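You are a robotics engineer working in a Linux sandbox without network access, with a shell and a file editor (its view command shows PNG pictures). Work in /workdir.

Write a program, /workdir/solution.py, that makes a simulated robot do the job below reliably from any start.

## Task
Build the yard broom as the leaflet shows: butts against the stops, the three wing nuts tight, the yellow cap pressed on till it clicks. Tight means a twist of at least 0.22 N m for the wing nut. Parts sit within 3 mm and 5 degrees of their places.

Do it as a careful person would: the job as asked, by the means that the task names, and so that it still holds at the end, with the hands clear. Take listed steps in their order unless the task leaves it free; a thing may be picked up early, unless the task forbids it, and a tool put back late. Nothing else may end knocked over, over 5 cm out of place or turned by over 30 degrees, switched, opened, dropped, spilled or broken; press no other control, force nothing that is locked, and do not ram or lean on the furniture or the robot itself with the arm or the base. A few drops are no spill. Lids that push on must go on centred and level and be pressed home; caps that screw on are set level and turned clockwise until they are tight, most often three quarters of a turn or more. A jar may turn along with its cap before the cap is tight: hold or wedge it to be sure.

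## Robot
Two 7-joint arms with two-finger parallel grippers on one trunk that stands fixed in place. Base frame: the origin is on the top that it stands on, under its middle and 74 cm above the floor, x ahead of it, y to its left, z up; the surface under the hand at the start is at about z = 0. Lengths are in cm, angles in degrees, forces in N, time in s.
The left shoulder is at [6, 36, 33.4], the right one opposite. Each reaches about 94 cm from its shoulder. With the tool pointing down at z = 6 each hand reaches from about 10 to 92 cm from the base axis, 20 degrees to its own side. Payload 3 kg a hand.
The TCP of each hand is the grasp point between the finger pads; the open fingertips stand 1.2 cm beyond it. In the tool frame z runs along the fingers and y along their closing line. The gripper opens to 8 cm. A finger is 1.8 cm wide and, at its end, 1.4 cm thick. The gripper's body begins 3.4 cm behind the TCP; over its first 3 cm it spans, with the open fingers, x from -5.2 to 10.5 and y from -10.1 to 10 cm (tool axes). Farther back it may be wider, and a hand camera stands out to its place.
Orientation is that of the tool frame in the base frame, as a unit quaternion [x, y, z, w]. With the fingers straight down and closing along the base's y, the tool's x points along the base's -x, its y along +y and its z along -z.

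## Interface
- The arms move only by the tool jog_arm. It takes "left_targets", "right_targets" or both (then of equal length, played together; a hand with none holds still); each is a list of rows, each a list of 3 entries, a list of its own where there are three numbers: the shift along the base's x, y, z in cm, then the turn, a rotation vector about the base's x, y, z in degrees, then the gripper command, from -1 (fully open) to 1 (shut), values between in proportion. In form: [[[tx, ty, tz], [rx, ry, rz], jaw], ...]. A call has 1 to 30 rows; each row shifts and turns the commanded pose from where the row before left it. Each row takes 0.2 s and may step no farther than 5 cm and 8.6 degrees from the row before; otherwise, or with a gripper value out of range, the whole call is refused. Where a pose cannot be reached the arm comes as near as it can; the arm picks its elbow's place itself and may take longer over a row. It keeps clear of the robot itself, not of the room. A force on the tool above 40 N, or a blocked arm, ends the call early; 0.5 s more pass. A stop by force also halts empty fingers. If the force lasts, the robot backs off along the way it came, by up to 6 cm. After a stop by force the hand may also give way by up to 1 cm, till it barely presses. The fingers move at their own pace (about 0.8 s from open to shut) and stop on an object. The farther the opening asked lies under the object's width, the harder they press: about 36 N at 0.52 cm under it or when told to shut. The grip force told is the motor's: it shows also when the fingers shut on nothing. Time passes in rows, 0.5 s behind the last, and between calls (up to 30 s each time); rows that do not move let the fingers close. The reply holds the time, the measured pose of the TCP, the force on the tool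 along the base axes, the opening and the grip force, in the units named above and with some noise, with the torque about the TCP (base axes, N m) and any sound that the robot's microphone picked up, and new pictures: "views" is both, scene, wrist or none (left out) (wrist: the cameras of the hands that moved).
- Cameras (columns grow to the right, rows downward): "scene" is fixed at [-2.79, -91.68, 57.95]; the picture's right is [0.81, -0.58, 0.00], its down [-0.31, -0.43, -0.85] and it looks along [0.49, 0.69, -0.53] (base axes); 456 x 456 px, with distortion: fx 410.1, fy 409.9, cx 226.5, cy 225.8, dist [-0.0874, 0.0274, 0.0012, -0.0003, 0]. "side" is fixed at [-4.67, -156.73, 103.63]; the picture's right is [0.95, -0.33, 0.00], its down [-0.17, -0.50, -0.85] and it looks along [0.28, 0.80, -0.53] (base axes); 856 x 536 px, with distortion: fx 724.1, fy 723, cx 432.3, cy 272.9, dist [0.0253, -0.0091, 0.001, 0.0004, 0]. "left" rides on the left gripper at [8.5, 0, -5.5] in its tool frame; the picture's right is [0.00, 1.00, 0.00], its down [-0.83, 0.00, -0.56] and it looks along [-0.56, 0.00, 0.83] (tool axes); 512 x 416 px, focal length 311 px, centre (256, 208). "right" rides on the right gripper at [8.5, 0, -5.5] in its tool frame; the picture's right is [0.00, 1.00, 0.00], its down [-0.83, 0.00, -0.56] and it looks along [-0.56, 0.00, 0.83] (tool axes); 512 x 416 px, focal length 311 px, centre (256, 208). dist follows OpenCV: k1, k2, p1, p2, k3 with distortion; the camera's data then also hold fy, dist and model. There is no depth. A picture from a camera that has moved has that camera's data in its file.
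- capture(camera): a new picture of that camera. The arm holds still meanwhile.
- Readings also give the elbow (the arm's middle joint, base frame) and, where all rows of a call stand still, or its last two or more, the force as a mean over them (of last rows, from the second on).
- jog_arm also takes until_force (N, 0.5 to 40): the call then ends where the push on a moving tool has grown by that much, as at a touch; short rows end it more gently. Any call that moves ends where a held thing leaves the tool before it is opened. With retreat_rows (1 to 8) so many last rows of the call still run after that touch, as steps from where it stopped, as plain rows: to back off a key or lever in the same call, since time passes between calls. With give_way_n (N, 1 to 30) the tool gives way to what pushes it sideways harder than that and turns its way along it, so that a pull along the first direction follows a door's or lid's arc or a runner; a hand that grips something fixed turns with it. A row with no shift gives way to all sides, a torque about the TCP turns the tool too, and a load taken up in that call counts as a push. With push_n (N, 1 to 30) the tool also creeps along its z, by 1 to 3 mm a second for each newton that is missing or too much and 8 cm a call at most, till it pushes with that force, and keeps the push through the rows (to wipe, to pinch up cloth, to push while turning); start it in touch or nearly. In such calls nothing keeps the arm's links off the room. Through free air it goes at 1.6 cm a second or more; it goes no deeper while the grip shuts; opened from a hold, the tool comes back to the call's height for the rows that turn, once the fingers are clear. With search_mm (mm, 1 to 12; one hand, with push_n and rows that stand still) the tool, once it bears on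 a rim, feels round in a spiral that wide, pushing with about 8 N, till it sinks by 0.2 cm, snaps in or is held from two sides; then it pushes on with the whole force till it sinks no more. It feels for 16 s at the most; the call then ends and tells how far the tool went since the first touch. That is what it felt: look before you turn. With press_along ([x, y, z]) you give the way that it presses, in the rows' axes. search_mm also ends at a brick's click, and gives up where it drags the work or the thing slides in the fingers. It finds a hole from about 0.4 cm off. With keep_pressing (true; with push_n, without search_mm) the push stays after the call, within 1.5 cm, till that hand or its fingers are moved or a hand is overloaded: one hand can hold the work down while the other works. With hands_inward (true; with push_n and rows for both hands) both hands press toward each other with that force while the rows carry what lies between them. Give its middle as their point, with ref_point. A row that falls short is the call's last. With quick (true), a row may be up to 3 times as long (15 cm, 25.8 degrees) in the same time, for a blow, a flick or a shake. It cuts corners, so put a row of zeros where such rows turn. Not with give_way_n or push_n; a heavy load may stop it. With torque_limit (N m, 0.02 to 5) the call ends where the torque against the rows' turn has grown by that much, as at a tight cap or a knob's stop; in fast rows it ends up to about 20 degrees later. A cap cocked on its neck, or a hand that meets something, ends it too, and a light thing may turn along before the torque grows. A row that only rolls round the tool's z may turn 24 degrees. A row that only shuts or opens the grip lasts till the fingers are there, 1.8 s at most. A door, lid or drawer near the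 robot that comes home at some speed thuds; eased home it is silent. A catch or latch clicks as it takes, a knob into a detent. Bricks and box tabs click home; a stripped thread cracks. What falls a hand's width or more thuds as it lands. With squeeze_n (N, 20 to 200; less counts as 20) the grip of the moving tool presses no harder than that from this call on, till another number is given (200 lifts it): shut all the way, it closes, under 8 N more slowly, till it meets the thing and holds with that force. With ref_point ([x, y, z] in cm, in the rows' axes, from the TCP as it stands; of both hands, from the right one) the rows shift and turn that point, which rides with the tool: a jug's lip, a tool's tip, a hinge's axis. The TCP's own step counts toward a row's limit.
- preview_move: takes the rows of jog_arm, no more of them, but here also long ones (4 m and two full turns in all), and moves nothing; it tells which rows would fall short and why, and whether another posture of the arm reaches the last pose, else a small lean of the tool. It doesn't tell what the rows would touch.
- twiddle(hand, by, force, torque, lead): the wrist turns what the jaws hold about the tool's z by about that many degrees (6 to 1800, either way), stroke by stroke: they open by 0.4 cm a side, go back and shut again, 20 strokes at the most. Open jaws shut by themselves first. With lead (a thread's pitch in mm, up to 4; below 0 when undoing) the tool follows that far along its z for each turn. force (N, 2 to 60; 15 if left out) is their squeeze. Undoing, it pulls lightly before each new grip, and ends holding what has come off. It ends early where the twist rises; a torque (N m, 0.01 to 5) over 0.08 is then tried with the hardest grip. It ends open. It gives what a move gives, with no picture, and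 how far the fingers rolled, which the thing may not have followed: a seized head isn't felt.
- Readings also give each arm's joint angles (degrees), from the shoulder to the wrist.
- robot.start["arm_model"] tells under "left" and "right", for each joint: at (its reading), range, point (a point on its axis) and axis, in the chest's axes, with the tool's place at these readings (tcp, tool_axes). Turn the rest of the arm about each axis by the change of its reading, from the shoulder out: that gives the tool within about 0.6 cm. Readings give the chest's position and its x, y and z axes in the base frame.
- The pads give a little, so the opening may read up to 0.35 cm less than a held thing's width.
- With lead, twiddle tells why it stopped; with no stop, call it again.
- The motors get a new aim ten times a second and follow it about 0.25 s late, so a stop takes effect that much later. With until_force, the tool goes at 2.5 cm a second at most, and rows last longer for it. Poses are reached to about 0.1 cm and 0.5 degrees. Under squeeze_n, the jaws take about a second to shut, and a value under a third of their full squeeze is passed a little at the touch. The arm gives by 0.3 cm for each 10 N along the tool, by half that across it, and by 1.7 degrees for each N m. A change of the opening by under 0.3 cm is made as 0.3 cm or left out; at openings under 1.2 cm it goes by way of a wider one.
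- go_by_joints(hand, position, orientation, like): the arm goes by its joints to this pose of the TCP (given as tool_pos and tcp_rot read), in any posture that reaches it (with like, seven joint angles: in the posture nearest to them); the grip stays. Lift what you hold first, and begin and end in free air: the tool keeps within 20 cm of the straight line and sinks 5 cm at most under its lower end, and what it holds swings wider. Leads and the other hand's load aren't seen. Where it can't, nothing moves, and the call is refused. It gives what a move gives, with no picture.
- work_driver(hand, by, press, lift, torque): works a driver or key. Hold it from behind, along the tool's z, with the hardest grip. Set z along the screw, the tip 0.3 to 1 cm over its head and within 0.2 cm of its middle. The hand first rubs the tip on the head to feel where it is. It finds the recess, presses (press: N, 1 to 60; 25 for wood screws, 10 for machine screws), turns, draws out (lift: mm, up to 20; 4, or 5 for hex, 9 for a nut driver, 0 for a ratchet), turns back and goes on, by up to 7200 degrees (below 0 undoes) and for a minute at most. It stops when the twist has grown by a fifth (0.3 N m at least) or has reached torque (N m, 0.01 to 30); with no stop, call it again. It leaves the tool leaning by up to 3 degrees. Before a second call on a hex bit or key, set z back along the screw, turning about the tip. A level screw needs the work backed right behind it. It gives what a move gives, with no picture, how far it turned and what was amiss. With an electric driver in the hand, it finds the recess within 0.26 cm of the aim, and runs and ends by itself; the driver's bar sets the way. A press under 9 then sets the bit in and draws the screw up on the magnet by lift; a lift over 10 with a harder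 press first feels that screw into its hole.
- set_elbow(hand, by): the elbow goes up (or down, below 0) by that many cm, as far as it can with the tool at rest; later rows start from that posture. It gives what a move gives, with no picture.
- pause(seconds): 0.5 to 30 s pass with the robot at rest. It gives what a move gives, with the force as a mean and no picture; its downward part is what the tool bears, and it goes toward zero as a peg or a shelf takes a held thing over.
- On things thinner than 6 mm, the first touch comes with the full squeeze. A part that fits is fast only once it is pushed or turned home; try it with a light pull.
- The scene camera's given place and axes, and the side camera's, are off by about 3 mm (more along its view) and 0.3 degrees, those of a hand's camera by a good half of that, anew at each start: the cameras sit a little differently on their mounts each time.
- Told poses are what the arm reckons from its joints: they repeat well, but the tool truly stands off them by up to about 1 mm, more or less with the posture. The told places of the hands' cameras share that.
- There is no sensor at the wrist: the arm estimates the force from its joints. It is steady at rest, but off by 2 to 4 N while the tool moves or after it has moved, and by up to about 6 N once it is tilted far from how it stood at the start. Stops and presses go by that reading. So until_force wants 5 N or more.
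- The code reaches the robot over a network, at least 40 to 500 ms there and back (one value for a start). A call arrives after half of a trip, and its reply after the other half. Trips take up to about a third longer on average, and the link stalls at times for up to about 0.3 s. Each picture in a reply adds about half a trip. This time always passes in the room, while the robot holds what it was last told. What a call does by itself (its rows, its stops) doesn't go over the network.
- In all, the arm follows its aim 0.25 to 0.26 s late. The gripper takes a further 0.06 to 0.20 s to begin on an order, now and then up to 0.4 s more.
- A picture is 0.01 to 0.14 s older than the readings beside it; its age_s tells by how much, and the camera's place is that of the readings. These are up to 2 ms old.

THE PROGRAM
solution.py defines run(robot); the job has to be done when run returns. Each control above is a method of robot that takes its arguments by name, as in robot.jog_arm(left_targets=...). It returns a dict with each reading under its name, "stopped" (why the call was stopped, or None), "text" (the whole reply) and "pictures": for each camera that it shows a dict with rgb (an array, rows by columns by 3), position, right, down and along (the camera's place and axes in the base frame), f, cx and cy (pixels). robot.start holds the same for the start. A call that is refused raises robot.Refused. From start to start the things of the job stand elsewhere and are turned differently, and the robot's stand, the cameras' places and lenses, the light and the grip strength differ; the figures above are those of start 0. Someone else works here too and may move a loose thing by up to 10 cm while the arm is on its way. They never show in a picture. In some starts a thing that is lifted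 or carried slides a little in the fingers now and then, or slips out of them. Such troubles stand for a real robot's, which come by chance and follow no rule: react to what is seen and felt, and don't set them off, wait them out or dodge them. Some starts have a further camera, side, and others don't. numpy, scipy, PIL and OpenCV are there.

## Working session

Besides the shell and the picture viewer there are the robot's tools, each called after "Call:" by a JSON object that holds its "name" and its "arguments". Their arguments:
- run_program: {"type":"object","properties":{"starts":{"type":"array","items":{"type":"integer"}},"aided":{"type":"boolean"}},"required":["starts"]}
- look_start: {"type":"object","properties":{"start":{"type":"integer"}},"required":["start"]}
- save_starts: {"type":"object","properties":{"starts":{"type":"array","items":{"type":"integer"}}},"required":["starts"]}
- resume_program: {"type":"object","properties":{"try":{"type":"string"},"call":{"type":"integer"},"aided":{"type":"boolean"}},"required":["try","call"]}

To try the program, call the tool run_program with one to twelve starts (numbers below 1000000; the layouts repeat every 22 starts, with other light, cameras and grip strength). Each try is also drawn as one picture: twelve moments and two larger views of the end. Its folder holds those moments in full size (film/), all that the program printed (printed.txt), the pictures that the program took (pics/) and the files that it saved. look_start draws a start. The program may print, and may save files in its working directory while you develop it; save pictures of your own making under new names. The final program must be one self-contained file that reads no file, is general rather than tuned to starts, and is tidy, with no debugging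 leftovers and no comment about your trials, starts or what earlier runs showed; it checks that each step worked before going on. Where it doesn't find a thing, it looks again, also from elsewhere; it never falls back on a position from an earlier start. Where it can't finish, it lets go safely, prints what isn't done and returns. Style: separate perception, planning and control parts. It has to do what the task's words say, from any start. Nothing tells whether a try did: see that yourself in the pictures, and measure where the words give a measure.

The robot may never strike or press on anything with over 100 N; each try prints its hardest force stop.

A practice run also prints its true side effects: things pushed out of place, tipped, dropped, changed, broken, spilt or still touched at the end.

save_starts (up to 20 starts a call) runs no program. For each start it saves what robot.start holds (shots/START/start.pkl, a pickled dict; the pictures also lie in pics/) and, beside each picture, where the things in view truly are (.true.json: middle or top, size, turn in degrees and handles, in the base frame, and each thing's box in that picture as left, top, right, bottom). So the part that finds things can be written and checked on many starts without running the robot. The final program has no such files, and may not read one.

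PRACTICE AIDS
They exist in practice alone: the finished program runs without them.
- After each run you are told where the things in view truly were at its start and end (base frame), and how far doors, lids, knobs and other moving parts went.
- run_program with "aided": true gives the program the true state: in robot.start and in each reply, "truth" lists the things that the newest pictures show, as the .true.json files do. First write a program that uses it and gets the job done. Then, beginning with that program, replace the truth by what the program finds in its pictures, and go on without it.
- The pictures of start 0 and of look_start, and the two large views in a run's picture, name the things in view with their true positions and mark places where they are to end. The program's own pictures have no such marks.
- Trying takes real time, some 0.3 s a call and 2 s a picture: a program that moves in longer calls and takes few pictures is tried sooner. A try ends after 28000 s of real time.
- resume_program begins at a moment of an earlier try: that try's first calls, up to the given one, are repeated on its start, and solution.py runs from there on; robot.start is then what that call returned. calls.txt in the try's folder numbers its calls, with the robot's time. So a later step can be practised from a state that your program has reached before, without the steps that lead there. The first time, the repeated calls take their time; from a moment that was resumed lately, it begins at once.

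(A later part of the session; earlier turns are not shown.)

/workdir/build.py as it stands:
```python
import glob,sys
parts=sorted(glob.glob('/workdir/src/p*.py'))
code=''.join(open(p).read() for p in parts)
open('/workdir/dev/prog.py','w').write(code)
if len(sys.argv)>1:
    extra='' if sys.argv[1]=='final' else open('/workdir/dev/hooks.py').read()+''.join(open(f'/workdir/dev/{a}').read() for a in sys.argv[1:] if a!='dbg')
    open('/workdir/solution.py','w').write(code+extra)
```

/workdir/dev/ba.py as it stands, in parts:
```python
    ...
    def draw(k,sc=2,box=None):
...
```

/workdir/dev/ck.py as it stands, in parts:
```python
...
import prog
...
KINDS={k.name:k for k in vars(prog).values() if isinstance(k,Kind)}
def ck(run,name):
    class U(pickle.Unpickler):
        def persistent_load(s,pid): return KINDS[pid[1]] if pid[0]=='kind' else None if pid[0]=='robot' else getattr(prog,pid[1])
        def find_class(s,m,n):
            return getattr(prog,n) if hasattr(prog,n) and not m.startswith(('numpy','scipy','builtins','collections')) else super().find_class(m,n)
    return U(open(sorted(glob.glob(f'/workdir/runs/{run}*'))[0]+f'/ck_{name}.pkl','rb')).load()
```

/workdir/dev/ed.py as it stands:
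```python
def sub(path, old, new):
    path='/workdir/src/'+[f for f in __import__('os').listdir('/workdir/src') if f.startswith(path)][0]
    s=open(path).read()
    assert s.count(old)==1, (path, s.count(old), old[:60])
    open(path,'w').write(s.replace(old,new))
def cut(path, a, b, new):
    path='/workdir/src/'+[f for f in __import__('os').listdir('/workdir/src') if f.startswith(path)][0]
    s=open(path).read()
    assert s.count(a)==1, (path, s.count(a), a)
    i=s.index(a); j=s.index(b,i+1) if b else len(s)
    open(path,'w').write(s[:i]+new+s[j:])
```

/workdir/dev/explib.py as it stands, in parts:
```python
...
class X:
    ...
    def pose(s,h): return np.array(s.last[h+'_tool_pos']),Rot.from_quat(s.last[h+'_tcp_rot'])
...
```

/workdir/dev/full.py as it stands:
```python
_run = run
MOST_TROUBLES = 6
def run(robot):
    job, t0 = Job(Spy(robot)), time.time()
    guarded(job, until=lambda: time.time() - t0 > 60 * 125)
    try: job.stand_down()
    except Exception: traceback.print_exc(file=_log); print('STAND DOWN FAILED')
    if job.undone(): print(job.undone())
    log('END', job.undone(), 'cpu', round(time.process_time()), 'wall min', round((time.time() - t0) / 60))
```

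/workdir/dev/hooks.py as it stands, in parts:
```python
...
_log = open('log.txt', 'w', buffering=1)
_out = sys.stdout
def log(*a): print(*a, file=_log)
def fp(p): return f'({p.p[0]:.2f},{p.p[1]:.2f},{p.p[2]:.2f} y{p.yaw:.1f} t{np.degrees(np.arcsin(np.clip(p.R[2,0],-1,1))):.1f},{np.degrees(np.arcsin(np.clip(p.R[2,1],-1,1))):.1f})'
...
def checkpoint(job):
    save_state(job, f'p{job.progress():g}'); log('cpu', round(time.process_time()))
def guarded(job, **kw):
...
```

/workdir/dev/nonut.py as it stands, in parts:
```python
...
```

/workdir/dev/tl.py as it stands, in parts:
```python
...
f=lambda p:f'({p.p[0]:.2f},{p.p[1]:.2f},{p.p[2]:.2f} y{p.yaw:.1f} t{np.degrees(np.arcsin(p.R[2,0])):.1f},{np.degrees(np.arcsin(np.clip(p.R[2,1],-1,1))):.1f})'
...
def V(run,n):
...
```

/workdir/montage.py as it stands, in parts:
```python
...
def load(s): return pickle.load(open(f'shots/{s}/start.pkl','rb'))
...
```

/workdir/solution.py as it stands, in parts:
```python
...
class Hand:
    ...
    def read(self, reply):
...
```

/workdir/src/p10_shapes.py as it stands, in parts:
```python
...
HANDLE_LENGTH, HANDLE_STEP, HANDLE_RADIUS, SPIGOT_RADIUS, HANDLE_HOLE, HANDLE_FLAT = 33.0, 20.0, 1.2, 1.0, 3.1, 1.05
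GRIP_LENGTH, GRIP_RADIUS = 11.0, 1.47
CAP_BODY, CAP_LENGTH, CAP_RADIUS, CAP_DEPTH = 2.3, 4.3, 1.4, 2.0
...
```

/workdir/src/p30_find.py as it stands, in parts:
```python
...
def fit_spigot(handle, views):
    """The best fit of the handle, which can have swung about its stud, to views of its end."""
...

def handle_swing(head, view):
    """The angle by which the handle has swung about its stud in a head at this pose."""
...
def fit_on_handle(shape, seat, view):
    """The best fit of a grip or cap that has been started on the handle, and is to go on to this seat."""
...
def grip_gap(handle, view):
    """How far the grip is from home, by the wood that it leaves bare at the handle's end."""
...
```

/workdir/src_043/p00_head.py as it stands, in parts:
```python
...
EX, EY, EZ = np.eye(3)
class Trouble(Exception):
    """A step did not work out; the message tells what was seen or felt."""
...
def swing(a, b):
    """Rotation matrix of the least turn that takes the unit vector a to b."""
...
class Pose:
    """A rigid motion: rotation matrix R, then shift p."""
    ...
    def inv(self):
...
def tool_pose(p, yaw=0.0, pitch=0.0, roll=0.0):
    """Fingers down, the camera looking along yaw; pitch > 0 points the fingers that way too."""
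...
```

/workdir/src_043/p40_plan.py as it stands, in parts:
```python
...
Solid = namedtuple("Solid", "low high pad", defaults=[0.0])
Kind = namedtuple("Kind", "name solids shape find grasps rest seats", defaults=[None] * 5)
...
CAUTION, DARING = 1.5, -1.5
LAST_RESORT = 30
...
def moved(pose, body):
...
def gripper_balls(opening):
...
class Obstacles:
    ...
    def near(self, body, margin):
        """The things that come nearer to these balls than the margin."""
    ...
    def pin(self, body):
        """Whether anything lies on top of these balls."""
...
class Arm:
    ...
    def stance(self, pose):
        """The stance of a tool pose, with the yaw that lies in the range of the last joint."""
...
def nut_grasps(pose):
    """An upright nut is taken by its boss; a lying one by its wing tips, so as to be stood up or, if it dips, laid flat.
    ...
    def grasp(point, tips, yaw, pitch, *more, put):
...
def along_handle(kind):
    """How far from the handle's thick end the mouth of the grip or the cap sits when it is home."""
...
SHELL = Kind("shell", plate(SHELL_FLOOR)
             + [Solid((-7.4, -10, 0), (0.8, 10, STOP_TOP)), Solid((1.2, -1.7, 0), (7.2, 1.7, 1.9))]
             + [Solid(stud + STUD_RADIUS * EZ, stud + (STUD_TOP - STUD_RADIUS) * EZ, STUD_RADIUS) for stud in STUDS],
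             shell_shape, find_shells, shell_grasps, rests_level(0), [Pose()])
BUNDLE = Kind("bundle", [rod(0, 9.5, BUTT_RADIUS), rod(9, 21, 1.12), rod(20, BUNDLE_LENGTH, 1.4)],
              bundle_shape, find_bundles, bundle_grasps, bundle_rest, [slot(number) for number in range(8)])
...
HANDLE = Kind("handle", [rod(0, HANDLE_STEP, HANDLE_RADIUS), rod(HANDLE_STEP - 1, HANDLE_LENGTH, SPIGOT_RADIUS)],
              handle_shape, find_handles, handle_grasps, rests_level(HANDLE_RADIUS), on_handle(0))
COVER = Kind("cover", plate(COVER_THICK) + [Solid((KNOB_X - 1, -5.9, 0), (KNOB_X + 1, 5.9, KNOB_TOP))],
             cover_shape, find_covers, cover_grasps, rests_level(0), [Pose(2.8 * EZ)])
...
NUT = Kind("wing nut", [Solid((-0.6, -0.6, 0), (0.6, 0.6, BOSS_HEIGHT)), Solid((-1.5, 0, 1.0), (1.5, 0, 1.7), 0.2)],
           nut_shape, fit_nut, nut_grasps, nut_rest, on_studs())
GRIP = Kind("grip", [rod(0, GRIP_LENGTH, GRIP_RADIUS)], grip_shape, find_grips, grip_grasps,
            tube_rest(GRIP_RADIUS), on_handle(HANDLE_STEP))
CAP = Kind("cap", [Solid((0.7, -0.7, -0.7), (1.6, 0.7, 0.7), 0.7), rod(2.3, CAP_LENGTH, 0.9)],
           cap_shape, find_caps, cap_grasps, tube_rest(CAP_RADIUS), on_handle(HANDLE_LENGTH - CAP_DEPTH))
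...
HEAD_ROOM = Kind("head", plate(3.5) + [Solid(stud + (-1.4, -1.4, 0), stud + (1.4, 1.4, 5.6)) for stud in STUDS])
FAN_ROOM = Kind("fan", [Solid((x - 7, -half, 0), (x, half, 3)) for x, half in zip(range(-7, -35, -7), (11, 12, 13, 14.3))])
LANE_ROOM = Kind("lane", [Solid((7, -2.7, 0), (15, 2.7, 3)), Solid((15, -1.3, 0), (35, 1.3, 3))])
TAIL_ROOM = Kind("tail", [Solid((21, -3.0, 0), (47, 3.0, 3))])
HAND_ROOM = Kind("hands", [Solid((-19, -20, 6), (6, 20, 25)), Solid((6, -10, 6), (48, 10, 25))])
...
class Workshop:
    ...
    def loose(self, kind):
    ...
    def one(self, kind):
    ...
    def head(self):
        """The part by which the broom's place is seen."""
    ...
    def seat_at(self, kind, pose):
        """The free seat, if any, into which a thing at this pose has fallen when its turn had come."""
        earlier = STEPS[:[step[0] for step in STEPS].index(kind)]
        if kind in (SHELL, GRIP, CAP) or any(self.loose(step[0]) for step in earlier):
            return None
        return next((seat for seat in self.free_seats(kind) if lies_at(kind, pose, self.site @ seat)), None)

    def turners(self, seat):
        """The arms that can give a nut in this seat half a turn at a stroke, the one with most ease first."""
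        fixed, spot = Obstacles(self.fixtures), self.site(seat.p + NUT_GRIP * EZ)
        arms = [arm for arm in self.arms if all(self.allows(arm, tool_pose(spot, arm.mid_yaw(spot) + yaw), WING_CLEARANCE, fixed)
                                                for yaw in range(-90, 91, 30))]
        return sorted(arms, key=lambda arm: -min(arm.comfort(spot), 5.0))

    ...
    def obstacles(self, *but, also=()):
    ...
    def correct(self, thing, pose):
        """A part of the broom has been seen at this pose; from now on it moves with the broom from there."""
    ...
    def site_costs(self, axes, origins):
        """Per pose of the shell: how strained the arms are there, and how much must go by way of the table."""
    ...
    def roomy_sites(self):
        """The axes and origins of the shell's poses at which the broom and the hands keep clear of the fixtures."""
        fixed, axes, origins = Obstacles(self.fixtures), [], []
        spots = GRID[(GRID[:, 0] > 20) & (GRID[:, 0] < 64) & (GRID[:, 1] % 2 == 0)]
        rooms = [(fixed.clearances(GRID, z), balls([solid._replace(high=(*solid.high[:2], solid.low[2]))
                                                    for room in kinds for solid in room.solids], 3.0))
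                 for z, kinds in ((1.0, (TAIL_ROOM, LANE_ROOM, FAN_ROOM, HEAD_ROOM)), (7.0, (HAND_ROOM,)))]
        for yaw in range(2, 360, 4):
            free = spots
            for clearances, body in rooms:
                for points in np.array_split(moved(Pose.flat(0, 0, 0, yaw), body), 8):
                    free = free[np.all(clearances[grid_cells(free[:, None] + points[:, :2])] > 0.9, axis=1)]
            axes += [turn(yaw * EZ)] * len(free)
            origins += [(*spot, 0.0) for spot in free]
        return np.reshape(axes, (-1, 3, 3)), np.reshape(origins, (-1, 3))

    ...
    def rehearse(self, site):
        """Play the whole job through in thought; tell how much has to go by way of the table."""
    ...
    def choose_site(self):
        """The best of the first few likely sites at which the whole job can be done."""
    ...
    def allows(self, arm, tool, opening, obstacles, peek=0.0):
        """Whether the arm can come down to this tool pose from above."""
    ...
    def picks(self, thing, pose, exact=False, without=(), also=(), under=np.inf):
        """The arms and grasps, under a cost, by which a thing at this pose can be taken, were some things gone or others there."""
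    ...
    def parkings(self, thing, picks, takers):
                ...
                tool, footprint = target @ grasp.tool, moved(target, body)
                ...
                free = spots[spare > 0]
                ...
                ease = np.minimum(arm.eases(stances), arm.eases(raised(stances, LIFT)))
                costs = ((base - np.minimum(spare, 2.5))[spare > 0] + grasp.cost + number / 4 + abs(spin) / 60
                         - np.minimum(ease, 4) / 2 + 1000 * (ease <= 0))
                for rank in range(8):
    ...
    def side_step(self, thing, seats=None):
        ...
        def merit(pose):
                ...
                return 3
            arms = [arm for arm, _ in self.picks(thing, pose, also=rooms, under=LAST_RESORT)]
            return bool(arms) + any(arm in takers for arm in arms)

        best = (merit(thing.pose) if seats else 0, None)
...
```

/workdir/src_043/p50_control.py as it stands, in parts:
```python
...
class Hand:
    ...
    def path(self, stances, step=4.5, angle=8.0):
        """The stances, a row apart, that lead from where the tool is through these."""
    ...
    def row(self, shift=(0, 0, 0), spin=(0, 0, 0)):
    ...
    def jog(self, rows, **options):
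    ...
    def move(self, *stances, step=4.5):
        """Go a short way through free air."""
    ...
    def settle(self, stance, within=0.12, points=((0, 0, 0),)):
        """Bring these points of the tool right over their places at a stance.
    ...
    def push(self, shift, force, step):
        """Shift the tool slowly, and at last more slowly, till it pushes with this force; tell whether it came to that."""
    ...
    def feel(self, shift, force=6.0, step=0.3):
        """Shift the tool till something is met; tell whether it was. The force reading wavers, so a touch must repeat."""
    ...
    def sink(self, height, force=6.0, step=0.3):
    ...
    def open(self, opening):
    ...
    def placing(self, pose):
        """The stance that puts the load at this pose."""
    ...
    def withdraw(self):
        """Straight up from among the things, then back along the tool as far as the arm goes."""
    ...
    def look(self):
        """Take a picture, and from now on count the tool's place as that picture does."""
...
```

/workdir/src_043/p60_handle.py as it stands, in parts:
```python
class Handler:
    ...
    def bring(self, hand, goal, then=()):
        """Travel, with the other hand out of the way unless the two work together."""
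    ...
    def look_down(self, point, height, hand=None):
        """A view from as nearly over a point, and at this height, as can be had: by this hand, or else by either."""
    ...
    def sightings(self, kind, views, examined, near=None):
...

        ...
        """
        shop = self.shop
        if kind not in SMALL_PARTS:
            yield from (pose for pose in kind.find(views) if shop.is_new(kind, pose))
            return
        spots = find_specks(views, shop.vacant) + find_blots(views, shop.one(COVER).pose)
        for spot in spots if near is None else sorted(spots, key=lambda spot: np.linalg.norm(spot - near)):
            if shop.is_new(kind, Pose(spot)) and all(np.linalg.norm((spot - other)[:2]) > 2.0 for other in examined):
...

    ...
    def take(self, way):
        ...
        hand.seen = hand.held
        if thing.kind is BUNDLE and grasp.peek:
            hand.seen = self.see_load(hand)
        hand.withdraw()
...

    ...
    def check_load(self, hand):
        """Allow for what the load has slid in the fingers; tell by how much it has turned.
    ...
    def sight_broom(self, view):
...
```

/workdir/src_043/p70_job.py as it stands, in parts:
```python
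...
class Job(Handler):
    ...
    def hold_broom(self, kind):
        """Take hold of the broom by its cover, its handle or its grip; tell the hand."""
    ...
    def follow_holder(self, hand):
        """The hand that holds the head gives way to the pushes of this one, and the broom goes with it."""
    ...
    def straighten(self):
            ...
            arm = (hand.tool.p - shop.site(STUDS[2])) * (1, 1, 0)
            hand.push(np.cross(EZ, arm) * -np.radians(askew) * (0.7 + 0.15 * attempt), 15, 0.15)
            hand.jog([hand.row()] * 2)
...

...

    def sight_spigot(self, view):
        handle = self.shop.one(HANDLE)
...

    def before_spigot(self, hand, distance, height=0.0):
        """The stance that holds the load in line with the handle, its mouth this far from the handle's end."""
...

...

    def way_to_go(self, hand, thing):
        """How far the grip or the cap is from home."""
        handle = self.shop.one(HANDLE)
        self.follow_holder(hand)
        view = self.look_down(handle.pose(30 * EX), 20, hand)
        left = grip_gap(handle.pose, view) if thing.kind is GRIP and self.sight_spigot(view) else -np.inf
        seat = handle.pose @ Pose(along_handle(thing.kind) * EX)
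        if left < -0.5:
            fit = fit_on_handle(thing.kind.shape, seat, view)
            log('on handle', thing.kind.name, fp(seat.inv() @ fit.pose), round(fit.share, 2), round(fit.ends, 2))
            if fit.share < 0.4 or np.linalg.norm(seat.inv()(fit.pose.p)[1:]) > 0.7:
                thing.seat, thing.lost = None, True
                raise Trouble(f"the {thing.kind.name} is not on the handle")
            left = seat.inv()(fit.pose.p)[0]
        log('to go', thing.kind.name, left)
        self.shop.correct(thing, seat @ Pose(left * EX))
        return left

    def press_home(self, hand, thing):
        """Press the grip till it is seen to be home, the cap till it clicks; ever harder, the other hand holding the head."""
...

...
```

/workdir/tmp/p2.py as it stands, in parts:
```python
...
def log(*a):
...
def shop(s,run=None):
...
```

```bash
cd /workdir && grep -n "^TROUBLE\|^NEXT\|^site" runs/043_start73/log.txt | cut -c1-170 | sed -n '1,6p;/bundle/p;/TROUBLE/p' | tail -22; grep -n "^stock" runs/043_start73/log.txt | tail -8;  echo; grep -n "^TROUBLE\|^NEXT\|^found\|^refit wing" runs/043_start69/log.txt | tail -22 | cut -c1-200
```

```text
175:NEXT grip right aside [ 10.45 -11.38   9.    45.   -55.    -0.  ] [ 66.53 -34.     2.54  -0.    28.     0.  ] (75.46,-34.00,1.44 y180.0 t7.0,44.6)
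203:NEXT handle left aside [37.93 -3.27  1.51 -0.23 -0.    0.  ] [69.99 42.    1.58 89.77 -0.    0.  ] (69.93,26.00,1.28 y89.8 t0.0,0.0)
231:NEXT shell right IN [32.62 16.57  1.92  1.09 -0.    0.  ] [ 31.94  -4.1    1.92 114.    -0.     0.  ] (31.00,-2.00,0.00 y-66.0 t0.0,0.0)
254:NEXT bundle right IN [ 50.66 -29.3    1.78 -90.16   1.     0.  ] [ 33.7   16.4    2.1  105.98  -0.     0.  ] (38.10,1.01,1.50 y106.0 t0.0,0.0)
282:NEXT bundle right IN [ 59.93 -32.44   1.78 -84.92   1.     0.02] [ 30.99  15.56   2.1  108.16  -0.     0.  ] (35.97,0.36,1.50 y108.2 t0.0,0.0)
309:NEXT bundle left aside [ 31.59 -29.29   1.78 -89.68   1.    -0.01] [ 54.07 -20.24   2.08 -74.68  -0.     0.  ] (49.84,-4.81,1.48 y-74.7 t0.0,0.0)
335:NEXT bundle right IN [ 54.05 -20.19   1.78 -75.33   1.     0.  ] [ 28.31  14.61   2.1  110.49  -0.     0.  ] (33.91,-0.37,1.50 y110.5 t0.0,0.0)
369:NEXT bundle left IN [ 45.96 -29.29   1.78 -89.64   1.    -0.01] [  25.63   13.56    2.1  -247.12   -0.      0.  ] (31.85,-1.18,1.50 y112.9 t0.0,0.0)
412:NEXT bundle left IN [ 41.07 -26.84   1.73 -90.34   1.     0.01] [  24.03   10.04    2.1  -244.98   -0.      0.  ] (29.74,-2.20,1.50 y115.0 t0.0,0.0)
455:NEXT bundle left IN [ 36.4  -26.8    1.74 -89.68   1.    -0.01] [  21.57    8.79    2.1  -242.64   -0.      0.  ] (27.78,-3.20,1.50 y117.4 t0.0,0.0)
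474:TROUBLE the left hand has no clear way
503:NEXT bundle left aside [ 23.93 -18.76   1.63 -87.77   1.    -0.04] [ 49.68 -19.76   2.08 -87.77  -0.     0.  ] (49.39,-12.26,1.48 y-87.8 t0.0,0.0)
523:NEXT bundle right IN [ 49.95 -28.18   1.78 -88.02   1.     0.  ] [ 20.43  11.01   2.1  117.36  -0.     0.  ] (27.78,-3.20,1.50 y117.4 t0.0,0.0)
542:TROUBLE the right hand has no clear way
572:NEXT bundle right IN [ 50.05 -25.7    1.73 -87.36   1.     0.  ] [ 21.57   8.79   2.1  117.36  -0.     0.  ] (27.78,-3.20,1.50 y117.4 t0.0,0.0)
583:TROUBLE the right hand has no clear way
611:TROUBLE the bundle cannot be moved
611:TROUBLE the bundle cannot be moved
635:NEXT bundle right IN [ 50.29 -27.85   1.78 -87.63   1.     0.  ] [ 20.43  11.01   2.1  117.36  -0.     0.  ] (27.78,-3.20,1.50 y117.4 t0.0,0.0)
646:TROUBLE the right hand has no clear way
674:NEXT bundle right IN [ 50.12 -25.6    1.73 -87.43   1.     0.  ] [ 21.57   8.79   2.1  117.36  -0.     0.  ] (27.78,-3.20,1.50 y117.4 t0.0,0.0)
685:TROUBLE the right hand has no clear way
74:stock robot (5.99,35.99,0.00 y0.0 t0.0,0.0)
75:stock robot (5.99,-36.01,0.00 y0.0 t0.0,0.0)
76:stock pole (0.00,0.00,0.00 y0.0 t0.0,0.0)
77:stock wall (87.50,0.00,0.00 y0.0 t0.0,0.0)
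78:stock tray (51.87,13.57,-0.00 y-2.9 t0.0,0.0)
79:stock leaflet (65.75,0.44,0.00 y1.2 t58.0,0.0)
80:stock wall (0.00,63.24,0.00 y90.0 t0.0,0.0)
81:stock other work (-0.00,-51.80,-0.00 y0.0 t0.0,0.0)

870:refit wing nut (60.86,37.74,0.70 y-107.0 t-0.0,90.0) -> (60.88,37.80,0.70 y-106.3 t-0.0,90.0) 0.69 0.69
871:NEXT wing nut left aside [ 59.26  38.27   1.52 -16.31  20.     0.  ] [ 50.33  58.32   2.18  43.69 -48.     0.  ] (50.24,58.23,0.30 y-46.3 t-0.0,22.0)
875:refit wing nut (60.88,37.80,0.70 y-106.3 t-0.0,90.0) -> (60.91,37.73,0.70 y-108.8 t-0.0,90.0) 0.76 0.69
890:refit wing nut (50.24,58.23,0.00 y-46.3 t0.0,0.0) -> (50.43,58.44,0.00 y-46.0 t0.0,0.0) 0.64 0.6
891:NEXT wing nut left IN [ 50.43  58.44   1.35 -46.01  -0.     0.  ] [  26.6    11.58    4.85 -119.53   -0.      0.  ] (26.60,11.58,3.50 y-119.5 t0.0,0.0)
895:NEXT wing nut right aside [54.56 16.85  1.28 58.55 -0.    0.  ] [56.05 14.08  1.57 58.55 29.   -0.  ] (55.53,13.23,0.75 y148.5 t-0.0,90.0)
900:refit wing nut (53.90,15.77,1.05 y148.5 t-0.0,61.0) -> (53.95,15.99,0.00 y147.1 t0.0,0.0) 0.44 0.55
901:TROUBLE the wing nut is not where it was
937:found wing nut (53.96,15.70,0.70 y147.5 t-0.0,90.0)
938:NEXT wing nut left aside [  54.86   17.12    1.52 -122.54   20.      0.  ] [ 56.21  11.59   2.18 -62.54 -48.     0.  ] (56.16,11.70,0.30 y-152.5 t-0.0,22.0)
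943:refit wing nut (53.96,15.70,0.70 y147.5 t-0.0,90.0) -> (53.95,15.68,0.70 y147.5 t-0.0,90.0) 0.59 0.8
956:refit wing nut (56.16,11.70,0.00 y-152.5 t0.0,0.0) -> (55.81,12.44,1.05 y-152.0 t-0.0,61.0) 0.77 0.67
957:NEXT wing nut left aside [ 48.78  26.34   2.37 -15.29 -40.     0.  ] [ 61.7   -3.7    2.42 -45.29  28.     0.  ] (61.76,-3.76,0.30 y44.7 t-0.0,22.0)
960:refit wing nut (46.92,26.85,1.49 y74.7 t-0.0,90.0) -> (46.94,26.86,1.49 y74.1 t-0.0,90.0) 0.65 0.98
973:refit wing nut (61.76,-3.76,0.00 y44.7 t0.0,0.0) -> (61.52,-3.61,0.00 y45.7 t0.0,0.0) 0.6 0.52
974:NEXT wing nut right IN [61.52 -3.61  1.35 45.68 -0.    0.  ] [47.82 11.75  4.85 90.47 -0.    0.  ] (47.82,11.75,3.50 y90.5 t0.0,0.0)
978:TROUBLE the wing nut cannot be moved
1002:TROUBLE the wing nut cannot be moved
1025:TROUBLE the wing nut cannot be moved
1048:TROUBLE the wing nut cannot be moved
1071:TROUBLE the wing nut cannot be moved
1094:TROUBLE the wing nut cannot be moved
```

```bash
cd /workdir && python3 build.py nonut.py && cat > tmp/d69.py <<'EOF'
import sys; sys.path.insert(0,'/workdir/dev')
from ck import *
j=ck('043_start69','fail'); s=j.shop
print('site',f(s.site))
for t in s.parts+s.fixtures:
    if not t.seat: print(t.kind.name,f(t.pose),t.lost)
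nut=s.loose(NUT)[0]
for c in (CAUTION,DARING):
    s.caution=c
    print([(a.side,round(g.cost,1),round(g.put)) for a,g in s.picks(nut,nut.pose)])
print(nut_grasps(nut.pose).__len__())
o=s.obstacles(nut)
for g in nut_grasps(nut.pose):
    tool=nut.pose@g.tool
    print(round(g.cost,1),s.arms[1].stance(tool).round(1),[t.kind.name for t in o.near(moved(tool,gripper_balls(round(g.opening,1))),0.1)],[s.allows(a,tool,g.opening,o) for a in s.arms])
print('pinned',o.pin(nut.body))
EOF
python3 tmp/d69.py; sed -n 975,1003p runs/043_start69/log.txt | cut -c1-160
```

```text
SKIPPED NUT
== checkpoint p21 at call 648
cpu 183
TROUBLE the wing nut cannot be moved
Traceback (most recent call last):
  File "solution.py", line 2914, in work
    self.advance()
    ~~~~~~~~~~~~^^
  File "solution.py", line 2878, in advance
    way = shop.next_move()
  File "solution.py", line 1881, in next_move
    return self.plan_move()
           ~~~~~~~~~~~~~~^^
  File "solution.py", line 1896, in plan_move
    return self.next_bundle() if kind is BUNDLE else self.next_part(kind, room)
                                                     ~~~~~~~~~~~~~~^^^^^^^^^^^^
  File "solution.py", line 1874, in next_part
    return self.make_way(self.loose(kind), seats)
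           ~~~~~~~~~~~~~^^^^^^^^^^^^^^^^^^^^^^^^^
  File "solution.py", line 1838, in make_way
    raise Trouble(f"the {things[0].kind.name} cannot be moved")
<run_path>.Trouble: the wing nut cannot be moved
  #649 1189.7 L1 [60.06 -9.67  8.98] [-105.3  -19.9    0.1] F[ 0.2 -1.3 -1. ] Mz0.02 w7.94 e-0   
  #650 1190.6 L1 [60.06 -9.67  8.98] [-105.3  -19.9    0.1] F[ 0.2 -1.3 -0.9] Mz0.0 w7.94 e-0   
  #651 1192.0 L4 [ 59.63 -11.05  15.76] [-105.2  -19.8    0.1] F[ 0.2 -0.2 -0.4] Mz-0.02 w7.94 e-0   
  #652 1192.9 R1 [ 26.61 -60.54  42.08] [-49.9  -0.3   0. ] F[-1.1  1.3  1.8] Mz0.02 w5.74 e5   
  #653 1194.0 R1 [ 26.6  -60.54  42.08] [-49.9  -0.3   0. ] F[-1.2  1.2  2. ] Mz0.04 w6.94 e5   
TROUBLE the wing nut cannot be moved
Traceback (most recent call last):Traceback (most recent call last):
  File "/workdir/tmp/d69.py", line 3, in <module>
    j=ck('043_start69','fail'); s=j.shop
  File "/workdir/dev/ck.py", line 12, in ck
    return U(open(sorted(glob.glob(f'/workdir/runs/{run}*'))[0]+f'/ck_{name}.pkl','rb')).load()
           ~~~~~~~~~~~~~~~~~~~~~~~~~~~~~~~~~~~~~~~~~~~~~~~~~~~~~~~~~~~~~~~~~~~~~~~~~~~~~~~~~~^^
  File "/workdir/dev/ck.py", line 9, in persistent_load
    def persistent_load(s,pid): return KINDS[pid[1]] if pid[0]=='kind' else None if pid[0]=='robot' else getattr(prog,pid[1])
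                                       ~~~~~^^^^^^^^
KeyError: 'spare'
```

```bash
cd /workdir && sed -i "s/^def ck(run,name):/KINDS['spare']=Kind('spare',NUT.solids)\ndef ck(run,name):/" dev/ck.py && python3 tmp/d69.py
```

```text
site (37.17,15.58,0.00 y90.5 t0.0,0.0)
grip (18.28,64.48,1.47 y15.0 t0.0,0.0) False
cap (60.12,19.69,1.40 y172.4 t0.0,0.0) False
wing nut (55.81,12.44,1.05 y-152.0 t-0.0,61.0) False
robot (5.99,35.99,0.00 y0.0 t0.0,0.0) False
robot (5.99,-36.01,0.00 y0.0 t0.0,0.0) False
pole (0.00,0.00,0.00 y0.0 t0.0,0.0) False
wall (87.50,0.00,0.00 y0.0 t0.0,0.0) False
tray (49.84,37.66,-0.01 y7.0 t0.0,0.0) False
leaflet (66.09,22.83,0.00 y2.7 t58.0,0.0) False
wall (0.00,82.66,0.00 y90.0 t0.0,0.0) False
other work (-0.00,-32.04,-0.00 y0.0 t0.0,0.0) False
spare (50.43,58.44,0.00 y-46.0 t0.0,0.0) False
spare (61.52,-3.61,0.00 y45.7 t0.0,0.0) False
[('left', np.float64(36.0), 0), ('right', np.float64(36.0), 0), ('left', np.float64(36.0), 0), ('right', np.float64(36.0), 0), ('left', np.float64(39.3), 0), ('right', np.float64(39.3), 0), ('left', np.float64(39.3), 0), ('right', np.float64(39.3), 0), ('left', np.float64(42.3), 0), ('right', np.float64(42.3), 0), ('left', np.float64(44.8), -15), ('right', np.float64(44.8), -15), ('left', np.float64(42.3), 0), ('right', np.float64(42.3), 0), ('left', np.float64(44.8), 15), ('right', np.float64(44.8), 15), ('left', np.float64(42.3), 0), ('right', np.float64(42.3), 0), ('left', np.float64(44.8), -15), ('right', np.float64(44.8), -15), ('left', np.float64(44.8), 15), ('right', np.float64(44.8), 15), ('left', np.float64(42.3), 0), ('right', np.float64(42.3), 0), ('left', np.float64(44.8), -15), ('right', np.float64(44.8), -15), ('left', np.float64(44.8), 15), ('right', np.float64(44.8), 15), ('left', 50.0, 0), ('right',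 50.0, 0), ('left', 52.0, -12), ('right', 52.0, -12), ('left', 52.0, 12), ('right', 52.0, 12), ('left', 50.0, 0), ('right', 50.0, 0), ('left', 52.0, -12), ('right', 52.0, -12), ('left', 52.0, 12), ('right', 52.0, 12)]
[('left', np.float64(36.0), 0), ('right', np.float64(36.0), 0), ('left', np.float64(36.0), 0), ('right', np.float64(36.0), 0), ('left', np.float64(39.3), 0), ('right', np.float64(39.3), 0), ('left', np.float64(39.3), 0), ('right', np.float64(39.3), 0), ('left', np.float64(42.3), 0), ('right', np.float64(42.3), 0), ('left', np.float64(44.8), -15), ('right', np.float64(44.8), -15), ('left', np.float64(42.3), 0), ('right', np.float64(42.3), 0), ('left', np.float64(44.8), 15), ('right', np.float64(44.8), 15), ('left', np.float64(42.3), 0), ('right', np.float64(42.3), 0), ('left', np.float64(44.8), -15), ('right', np.float64(44.8), -15), ('left', np.float64(44.8), 15), ('right', np.float64(44.8), 15), ('left', np.float64(42.3), 0), ('right', np.float64(42.3), 0), ('left', np.float64(44.8), -15), ('right', np.float64(44.8), -15), ('left', np.float64(44.8), 15), ('right', np.float64(44.8), 15), ('left', 50.0, 0), ('right', 50.0, 0), ('left', 52.0, -12), ('right', 52.0, -12), ('left', 52.0, 12), ('right', 52.0, 12), ('left', 50.0, 0), ('right', 50.0, 0), ('left', 52.0, -12), ('right', 52.0, -12), ('left', 52.0, 12), ('right', 52.0, 12)]
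32
30 [ 55.2  13.6   1.3 -62.   -0.    0. ] ['shell', 'wing nut'] [False, False]
30 [ 55.2  13.6   1.3 118.   -0.    0. ] ['shell', 'wing nut'] [np.False_, False]
30 [ 55.1  13.7   1.5 -62.   15.    0. ] ['shell', 'wing nut'] [False, np.False_]
30 [ 55.1  13.7   1.5 118.  -15.    0. ] ['shell', 'wing nut'] [np.False_, False]
33.0 [ 55.3  13.4   1.3 118.   -0.    0. ] ['shell', 'wing nut'] [np.False_, False]
33.0 [ 55.3  13.4   1.3 -62.   -0.    0. ] ['shell', 'wing nut'] [False, False]
36.0 [ 55.2  13.6   1.3 100.   -0.    0. ] ['wing nut'] [np.False_, False]
36.0 [ 55.2  13.6   1.3 -80.   -0.    0. ] ['wing nut'] [False, np.False_]
36.0 [ 55.2  13.6   1.3 136.   -0.    0. ] [] [True, True]
36.0 [ 55.2  13.6   1.3 -44.   -0.    0. ] [] [True, True]
39.3 [55.2 13.6  1.3 80.  -0.   0. ] ['wing nut'] [False, False]
39.3 [ 55.2  13.6   1.3 260.   -0.    0. ] ['wing nut'] [False, np.False_]
39.3 [ 55.2  13.6   1.3 156.   -0.    0. ] [] [True, True]
39.3 [ 55.2  13.6   1.3 -24.   -0.    0. ] [] [True, True]
42.3 [55.1 13.   1.3 62.  -0.   0. ] [] [True, True]
44.8 [ 55.2  13.2   1.5  62.  -15.    0. ] [] [True, True]
44.8 [55.  12.8  1.5 62.  15.   0. ] ['wing nut'] [False, False]
42.3 [ 55.1  13.    1.3 242.   -0.    0. ] [] [True, True]
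44.8 [ 55.   12.8   1.5 242.  -15.    0. ] ['wing nut'] [False, False]
44.8 [ 55.2  13.2   1.5 242.   15.    0. ] [] [True, True]
42.3 [ 55.7  13.3   1.3 174.   -0.    0. ] [] [True, True]
44.8 [ 55.6  13.4   1.5 174.  -15.    0. ] [] [True, True]
44.8 [ 55.9  13.3   1.5 174.   15.    0. ] [] [True, True]
42.3 [55.7 13.3  1.3 -6.  -0.   0. ] [] [True, True]
44.8 [ 55.9  13.3   1.5  -6.  -15.    0. ] [] [True, True]
44.8 [55.6 13.4  1.5 -6.  15.   0. ] [] [True, True]
50.0 [ 55.6  12.8   2.2 208.   -0.    0. ] [] [True, True]
52.0 [ 55.6  12.8   2.4 208.  -12.    0. ] [] [True, True]
52.0 [ 55.6  12.8   2.4 208.   12.    0. ] [] [True, True]
50.0 [55.6 12.8  2.2 28.  -0.   0. ] [] [True, True]
52.0 [ 55.6  12.8   2.4  28.  -12.    0. ] [] [True, True]
52.0 [55.6 12.8  2.4 28.  12.   0. ] [] [True, True]
pinned False
```

```bash
cd /workdir && cat tmp/p3.py; ls -d runs/04[0-3]*/shop.pkl | sed 's/runs.//; s/.shop.pkl//' | tr '\n' ' '
```

```text
import sys; sys.path.insert(0,'/workdir/tmp')
from p2 import *
for s in sys.argv[1:]:
    w=shop(int(s),glob.glob(f'/workdir/runs/042_start{s}*/shop.pkl')[0]); t=time.time(); print('start',s,'layout',int(s)%22,'tray',prog.fp(w.one(TRAY).pose))
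    try: w.choose_site(); print('  ->',prog.fp(w.site),round(time.time()-t),flush=True)
    except Trouble as e: print('  FAIL',e,round(time.time()-t))
040_start34 040_start35 040_start36 040_start37 040_start38 040_start39 040_start40 040_start41 040_start42 040_start43 040_start44 040_start45 041_start0 041_start13 041_start19 041_start3 042_start46 042_start47 042_start48 042_start49 042_start50 042_start51 042_start52 042_start53 042_start54 042_start55 042_start56 042_start57 043_start58 043_start59 043_start60 043_start61 043_start62 043_start63 043_start64 043_start65 043_start69 043_start70 043_start73 043_start74 
```

```bash
cd /workdir && cat tmp/p2.py | head -30 && python3 - <<'EOF'
import sys; sys.path.insert(0,'dev')
from ed import *
sub('p40','''FAN_ROOM = Kind("fan", [Solid((x - 7, -half, 0), (x, half, 3)) for x, half in zip(range(-7, -35, -7), (11, 12, 13, 14.3))])
''','''FAN_ROOM = Kind("fan", [Solid((x - 7, -half, 0), (x, half, 3)) for x, half in zip(range(-7, -35, -7), (11, 12, 13, 14.3))])
TIPS_ROOM = Kind("tips", [Solid((-37, -15.3, 0), (-31, 15.3, 3))])
''')
sub('p40','(TAIL_ROOM, LANE_ROOM, FAN_ROOM, HEAD_ROOM))','(TAIL_ROOM, TIPS_ROOM, LANE_ROOM, FAN_ROOM, HEAD_ROOM))')
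sub('p40','''            arms = [arm for arm, _ in self.picks(thing, pose, also=rooms, under=LAST_RESORT)]
            return bool(arms) + any(arm in takers for arm in arms)
''','''            retakes = self.picks(thing, pose, also=rooms, under=LAST_RESORT + 1)
            arms = [arm for arm, grasp in retakes if grasp.cost < LAST_RESORT]
            return bool(arms) + any(arm in takers for arm in arms) or 0.5 * bool(retakes)
''')
sub('p40','''costs = ((base - np.minimum(spare, 2.5))[spare > 0] + grasp.cost + number / 4 + abs(spin) / 60
                         - np.minimum(ease, 4) / 2 + 1000 * (ease <= 0))''','''costs = ((base - np.minimum(spare, 5.0 if thing.kind is NUT else 2.5))[spare > 0] + grasp.cost + number / 4
                         + abs(spin) / 60 - np.minimum(ease, 4) / 2 + 1000 * (ease <= 0))''')
sub('p40','''        if kind in (SHELL, GRIP, CAP) or any(self.loose(step[0]) for step in earlier):
            return None
''','''        if kind is SHELL or any(self.loose(step[0]) for step in earlier):
            return None
        if kind in (GRIP, CAP):
            return self.seat_on_handle(kind, pose)
''')
sub('p40','''    def turners(self, seat):''','''    def seat_on_handle(self, kind, pose):
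        """The seat of a grip or cap that is seen at this pose, if it has been started on the handle."""
        handle = self.one(HANDLE).pose
        ends = handle.inv()(pose(np.outer((0, GRIP_LENGTH if kind is GRIP else CAP_BODY), EX)))
        started = np.abs(ends[:, 1:]).max() < 1.2 and ends[:, 0].min() < HANDLE_LENGTH - 0.3
        return self.site.inv() @ handle @ Pose(ends[:, 0].min() * EX) if started else None

    def turners(self, seat):''')
sub('p60','''        if thing.kind is BUNDLE and grasp.peek:
''','''        if thing.kind is BUNDLE and grasp.peek or thing.kind in (GRIP, CAP) and way.seat:
''')
cut('p70','    def sight_spigot','    def before_spigot','''    def sight_spigot(self, views):
        """Correct the handle's pose from views of its end; tell whether they show it."""
        handle = self.shop.one(HANDLE)
        fit = fit_spigot(handle.pose, views)
        log('spigot', fp(handle.pose @ Pose(HANDLE_LENGTH * EX)), '->', fp(fit.pose @ Pose(HANDLE_LENGTH * EX)), round(fit.share, 2), round(fit.ends, 2), 'in head', fp(self.shop.site.inv() @ fit.pose))
        if fit.share > 0.4:
            self.shop.correct(handle, fit.pose)
        return fit.share > 0.4

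''')
cut('p70','    def before_spigot','    def way_to_go','''    def before_spigot(self, hand, distance, height=0.0, aside=0.0):
        """The stance that holds the load in line with the handle, its mouth this far from the handle's end."""
        handle = self.shop.one(HANDLE).pose
        axes = tool_pose((0, 0, 0), handle.yaw).R @ hand.held.R
        axes = swing(axes[:, 0], handle.R[:, 0]) @ axes
        return hand.placing(Pose(handle((HANDLE_LENGTH + distance, aside, 0)) + height * EZ, axes))

    def line_up(self, hand, height):
        """Look at the handle's end from two sides, and bring the mouth of the load just before it."""
        self.follow_holder(hand)
        hand.move(self.before_spigot(hand, 1.2, 4.0))
        for distance, rise in ((0.0, 4.0), (-0.8, 5.5), (1.0, 5.5)):
            views = []
            for aside in (-2.0, 2.0):
                hand.move(self.before_spigot(hand, distance, rise, aside))
                views.append(hand.look())
            if self.sight_spigot(views):
                break
        else:
            raise Trouble("the end of the handle does not show")
        self.check_load(hand)
        hand.move(self.before_spigot(hand, 1.0, 3.5))
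        hand.settle(self.before_spigot(hand, 0.7, 0.6), 0.06, [hand.held.p])
        hand.sink(self.before_spigot(hand, 0.7, height)[2], step=0.15)

    def start_on_handle(self, hand):
        """Slip the mouth of the load over the handle's end. Where it butts, twist it, or try higher and lower."""
        handle = self.shop.one(HANDLE)
        for height in (0, 0.13, -0.13, 0.26, -0.26, 0, 0.4, -0.4):
            self.line_up(hand, height)
            inward, hand.clicked = -handle.pose.R[:, 0], False
            hand.feel((1.2 - self.depth(hand)) * inward, 8.0, 0.1)
            log('started', height, self.depth(hand), handle.pose.inv()(hand.load.pose.p), hand.force)
            if self.depth(hand) < 0.9:
                hand.jog([hand.row(spin=angle * inward) for angle in (4, -4, -4, 4) * 2], push_n=7, press_along=inward.tolist())
                log('twisted', self.depth(hand), handle.pose.inv()(hand.load.pose.p), hand.force); hand.look()
            if self.depth(hand) > 0.9:
                return
            hand.move(hand.stance + np.r_[-2.0 * inward, 0, 0, 0])
        raise Trouble(f"the {hand.load.kind.name} does not go on the handle")

    def depth(self, hand):
        """How far the mouth of the load has gone past the handle's end."""
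        self.follow_holder(hand)
        return HANDLE_LENGTH - self.shop.one(HANDLE).pose.inv()(hand.load.pose.p)[0]

    def push_on(self, way):
        """Push the grip or the cap onto the handle while the other hand holds the head."""
        thing, hand = way.thing, self.take(way)
        self.bring(hand, self.before_spigot(hand, 1.2, 4.0))
        self.together = True
        self.hold_broom(COVER)
        self.start_on_handle(hand)
        inward, length = -self.shop.one(HANDLE).pose.R[:, 0], HANDLE_LENGTH - along_handle(thing.kind)
        left = length - self.depth(hand)
        thing.seat = way.seat
        goal = hand.tool.p + left * inward
        hand.feel((left + 0.2) * inward, 10, 0.45)
        if thing.kind is GRIP:
            hand.push(((goal - hand.tool.p) @ inward + 1.0) * inward, 20, 0.15)
        log('pushed', (goal - hand.tool.p) @ inward, hand.force, hand.reply.get('heard'))
        hand.open(way.grasp.opening)
        hand.withdraw()
        self.press_home(hand, thing)

''')
cut('p70','    def way_to_go','    def press_home','''    def way_to_go(self, hand, thing):
        """How far the grip or the cap is from home."""
        handle, home = self.shop.one(HANDLE), along_handle(thing.kind)
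        self.follow_holder(hand)
        view = self.look_down(handle.pose(30 * EX), 20, hand)
        fit = fit_on_handle(thing.kind.shape, handle.pose @ Pose(home * EX), view)
        mouth = handle.pose.inv()(fit.pose.p)
        log('on handle', thing.kind.name, mouth - home * EX, fp(fit.pose), round(fit.share, 2), round(fit.ends, 2))
        if fit.share < 0.4 or not self.shop.seat_on_handle(thing.kind, fit.pose):
            thing.seat, thing.lost = None, True
            raise Trouble(f"the {thing.kind.name} is not on the handle")
        left = mouth[0] - home
        if thing.kind is GRIP and left < 1.2 and self.sight_spigot([view]):
            left, mouth[1] = grip_gap(handle.pose, view), 0.0
        log('to go', thing.kind.name, left)
        self.shop.correct(thing, handle.pose @ Pose((home + left, mouth[1], 0)))
        return left

''')
sub('p70','''        shop = self.shop
        for attempt in range(4):
            view = self.look_down(shop.site(9 * EX), 34)
            self.sight_broom(view)
            askew = handle_swing(shop.site, view)
''','''        shop, gain, askew = self.shop, 0.5, 0.0
        for attempt in range(4):
            view = self.look_down(shop.site(9 * EX), 34)
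            self.sight_broom(view)
            before, askew = askew, handle_swing(shop.site, view)
            gain *= 1.0 if not before else 0.5 if askew / before < 0 else 1.5
''')
sub('p70','* (0.7 + 0.15 * attempt), 15, 0.15)','* gain, 15, 0.15)')
EOF
cat > tmp/p4.py <<'EOF'
import sys; sys.path.insert(0,'/workdir/tmp')
from p2 import *
prog.log=lambda *a:None
for s in sys.argv[1:]:
    w=shop(int(s),sorted(glob.glob(f'/workdir/runs/04?_start{s}/shop.pkl'))[-1]); t=time.time(); print('start',s,'layout',int(s)%22,'roomy',len(w.roomy_sites()[0]),end=' ')
    try: w.choose_site(); print('  ->',prog.fp(w.site),'cost',round(w.rehearse(w.site),1),'site',w.site_costs(w.site.R[None],w.site.p[None]).round(1),round(time.time()-t),flush=True)
    except Trouble as e: print('  FAIL',e,round(time.time()-t),flush=True)
EOF
python3 build.py full.py; (timeout 560 python3 tmp/p4.py 44 45 46 47 48 49 50 51 52 53 54 > tmp/p4a.txt 2>&1 & timeout 560 python3 tmp/p4.py 55 56 57 58 59 60 61 62 63 64 65 73 > tmp/p4b.txt 2>&1; wait); cat tmp/p4a.txt tmp/p4b.txt | cut -c1-150
```

```text
import sys; sys.path.insert(0,'/workdir/dev')
from tl import *
buf=[]
def log(*a):
    if a[0]=='   ': buf.append(a[1][:4]+a[2][0].upper()+('' if isinstance(a[3],str) else '>%.0f,%.0f'%tuple(a[3])))
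    else:
        t=' '.join(b for b in buf if '>' in b or VERB>400); print('  ',*a,'|',t[-VERB:],flush=True); buf.clear()
prog.log=log; prog.fp=lambda p:f'({p.p[0]:.0f},{p.p[1]:.0f},{p.yaw:.0f})'
import os
VERB=int(os.environ.get('VERB',150))
KINDS={k.name:k for k in vars(prog).values() if isinstance(k,Kind)}
S0=pickle.load(open('/workdir/shots/0/start.pkl','rb'))
EXTRA={12:[lying_nut((60.5,10,0),40),Pose.flat(50.3,-3,.8,0)],15:[Pose((43.31,27.72,.7),lying_nut((0,0,0),139.7-90).R)]}
def shop(s,run=None):
    d=run or sorted(glob.glob(f'/workdir/runs/02[234]_start{s}/shop.pkl'))[-1]
    parts,fx=pickle.load(open(d,'rb'))
    w=Workshop([Arm(h,S0['arm_model'][h],S0['chest position']) for h in('left','right')])
    w.parts=[Thing(KINDS[n],Pose(p,R)) for n,p,R in parts]; w.fixtures=[Thing(KINDS[n],Pose(p,R)) for n,p,R in fx]
    wall=w.all(WALL)[-1].pose.p[1]
    for arm,other in zip(w.arms,w.arms[::-1]):
        arm.wall=wall; arm.parking=w.parking_stance(arm); w.barriers[other]=arm.barrier(arm.parking)
    if not run:
        if s==18: w.parts=[t for t in w.parts if not(t.kind is NUT and t.pose.p[0]<25)]+[Thing(NUT,Pose((61.46,47.02,.7),lying_nut((0,0,0),-44.5+90).R))]
        if s==13: [t for t in w.all(NUT) if abs(t.pose.p[1]-24.6)<.5][0].pose.p[2]=1.5
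        w.parts+=[Thing(NUT,p) for p in EXTRA.get(s,[])]
    return w
def plan(s):
    w=shop(s); t=time.time(); print('start',s,'tray',prog.fp(w.one(TRAY).pose))
    try: w.choose_site()
    except Trouble as e: print('  FAIL',e,round(time.time()-t)); return
start 44 layout 0 roomy 2443   -> (36,2,-86) cost 5.4 site [-6.2] 84
start 45 layout 1 roomy 807   -> (40,26,94) cost 7.8 site [-5.] 115
start 46 layout 2 roomy 1370   -> (41,8,94) cost 4.2 site [-9.] 66
start 47 layout 3 roomy 849   -> (37,16,90) cost 6.0 site [-8.5] 84
start 48 layout 4 roomy 1087   -> (41,16,94) cost 6.0 site [-9.] 78
start 49 layout 5 roomy 1020   -> (34,10,82) cost 4.8 site [-9.] 72
start 55 layout 11 roomy 1459   -> (31,-10,-74) cost 4.8 site [-6.2] 73
start 56 layout 12 roomy 2003   -> (35,8,50) cost 6.0 site [-6.2] 102
start 57 layout 13 roomy 1160   -> (42,16,90) cost 6.0 site [-9.] 107
start 58 layout 14 roomy 889   -> (37,18,78) cost 4.2 site [-6.9] 61
start 59 layout 15 roomy 1725   -> (33,10,74) cost 4.2 site [-7.6] 64
start 60 layout 16 roomy 1057   -> (41,26,86) cost 6.6 site [-4.4] 84
start 61 layout 17 roomy 1400   -> (44,18,102) cost 3.6 site [-9.] 41
```

```bash
cd /workdir; cat tmp/p4a.txt tmp/p4b.txt | cut -c1-120 | tail -14; ps aux | grep python | grep -v grep | head; grep -n "def start_on_handle\|def seat_on_handle\|TIPS_ROOM" solution.py
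```

```text
start 44 layout 0 roomy 2443   -> (36,2,-86) cost 5.4 site [-6.2] 84
start 45 layout 1 roomy 807   -> (40,26,94) cost 7.8 site [-5.] 115
start 46 layout 2 roomy 1370   -> (41,8,94) cost 4.2 site [-9.] 66
start 47 layout 3 roomy 849   -> (37,16,90) cost 6.0 site [-8.5] 84
start 48 layout 4 roomy 1087   -> (41,16,94) cost 6.0 site [-9.] 78
start 49 layout 5 roomy 1020   -> (34,10,82) cost 4.8 site [-9.] 72
start 55 layout 11 roomy 1459   -> (31,-10,-74) cost 4.8 site [-6.2] 73
start 56 layout 12 roomy 2003   -> (35,8,50) cost 6.0 site [-6.2] 102
start 57 layout 13 roomy 1160   -> (42,16,90) cost 6.0 site [-9.] 107
start 58 layout 14 roomy 889   -> (37,18,78) cost 4.2 site [-6.9] 61
start 59 layout 15 roomy 1725   -> (33,10,74) cost 4.2 site [-7.6] 64
start 60 layout 16 roomy 1057   -> (41,26,86) cost 6.6 site [-4.4] 84
start 61 layout 17 roomy 1400   -> (44,18,102) cost 3.6 site [-9.] 41
1403:TIPS_ROOM = Kind("tips", [Solid((-37, -15.3, 0), (-31, 15.3, 3))])
1541:    def seat_on_handle(self, kind, pose):
1636:                 for z, kinds in ((1.0, (TAIL_ROOM, TIPS_ROOM, LANE_ROOM, FAN_ROOM, HEAD_ROOM)), (7.0, (HAND_ROOM,)))]
2792:    def start_on_handle(self, hand):
```

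```bash
cd /workdir && sed -i 's/60 \* 125/60 * 150/' dev/full.py && sed -i "s/log('cpu', round(time.process_time()))$/log('cpu', round(time.process_time()), 'wall', round((time.time() - _t0) \/ 60))/; s/^_out = sys.stdout/_out, _t0 = sys.stdout, time.time()/" dev/hooks.py && python3 build.py full.py && grep -n "_t0" solution.py | head -3 && cat > tmp/t7.py <<'EOF'
import sys; sys.path.insert(0,'/workdir/dev')
from ck import *
import re
for run,cks in (('043_start60','p23'),('043_start63','p23')):
    txt=open(glob.glob(f'/workdir/runs/{run}*')[0]+'/log.txt').read().split('\n')
    names=[l.split()[0] for l in open(glob.glob(f'/workdir/runs/{run}*')[0]+'/ck.txt')]
    j=ck(run,names[-2]); s=j.shop; h=s.one(HANDLE).pose
    for i,l in enumerate(txt):
        if l.startswith('to go'):
            n=[int(m.group(1)) for x in txt[i-6:i] for m in [re.match(r'  #(\d+) ',x)] if m][-1]
            v=V(run,n); kind=KINDS[l.split()[2]]; t=time.time()
            fit=fit_on_handle(kind.shape,h@Pose(along_handle(kind)*EX),v)
            print(run,n,l[:20],h.inv()(fit.pose.p)-along_handle(kind)*EX,round(fit.share,2),round(fit.ends,2),bool(s.seat_on_handle(kind,fit.pose)),round(time.time()-t,1), 'spigot', round(fit_spigot(h,[v]).share,2))
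EOF
python3 tmp/t7.py; pyflakes solution.py 2>/dev/null | head
```

```text
2971:_out, _t0 = sys.stdout, time.time()
3044:    save_state(job, f'p{job.progress():g}'); log('cpu', round(time.process_time()), 'wall', round((time.time() - _t0) / 60))
043_start60 693 to go grip 0.0500000 [ 2.308  0.024 -0.009] 0.45 0.08 True 0.1 spigot 0.98
043_start60 732 to go cap 0.66114425 [0.229 0.031 0.009] 0.57 0.32 True 0.0 spigot 0.52
043_start60 742 to go cap 0.59325486 [-0.247  0.02   0.003] 0.64 0.45 True 0.0 spigot 0.9
043_start60 752 to go cap 0.35705772 [-1.214  0.124  0.009] 0.7 0.5 True 0.0 spigot 0.69
043_start63 675 to go grip 0.0500000 [ 2.175 -0.037 -0.023] 0.72 0.31 True 0.1 spigot 0.93
043_start63 721 to go cap 0.50873954 [ 0.3   -0.099 -0.016] 0.75 0.68 True 0.0 spigot 0.6
043_start63 731 to go cap 0.35140527 [-0.439 -0.306  0.001] 0.73 0.55 True 0.0 spigot 0.57
```

```bash
cd /workdir && python3 - <<'EOF'
import sys; sys.path.insert(0,'/workdir/dev')
from ck import *
from PIL import Image
ims=[]
for run,n in (('043_start60',693),('043_start63',675)):
    names=[l.split()[0] for l in open(glob.glob(f'/workdir/runs/{run}*')[0]+'/ck.txt')]
    j=ck(run,names[-2]); s=j.shop; h=s.one(HANDLE).pose; v=V(run,n)
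    fit=fit_on_handle(GRIP.shape,h@Pose(20*EX),v)
    ims.append(draw(v,[(GRIP.shape,fit.pose),(GRIP.shape,h@Pose(20.3*EX))],gain=1.3))
Image.fromarray(np.hstack(ims)).save('tmp/m.png')
EOF
```

```text
(no output)
```

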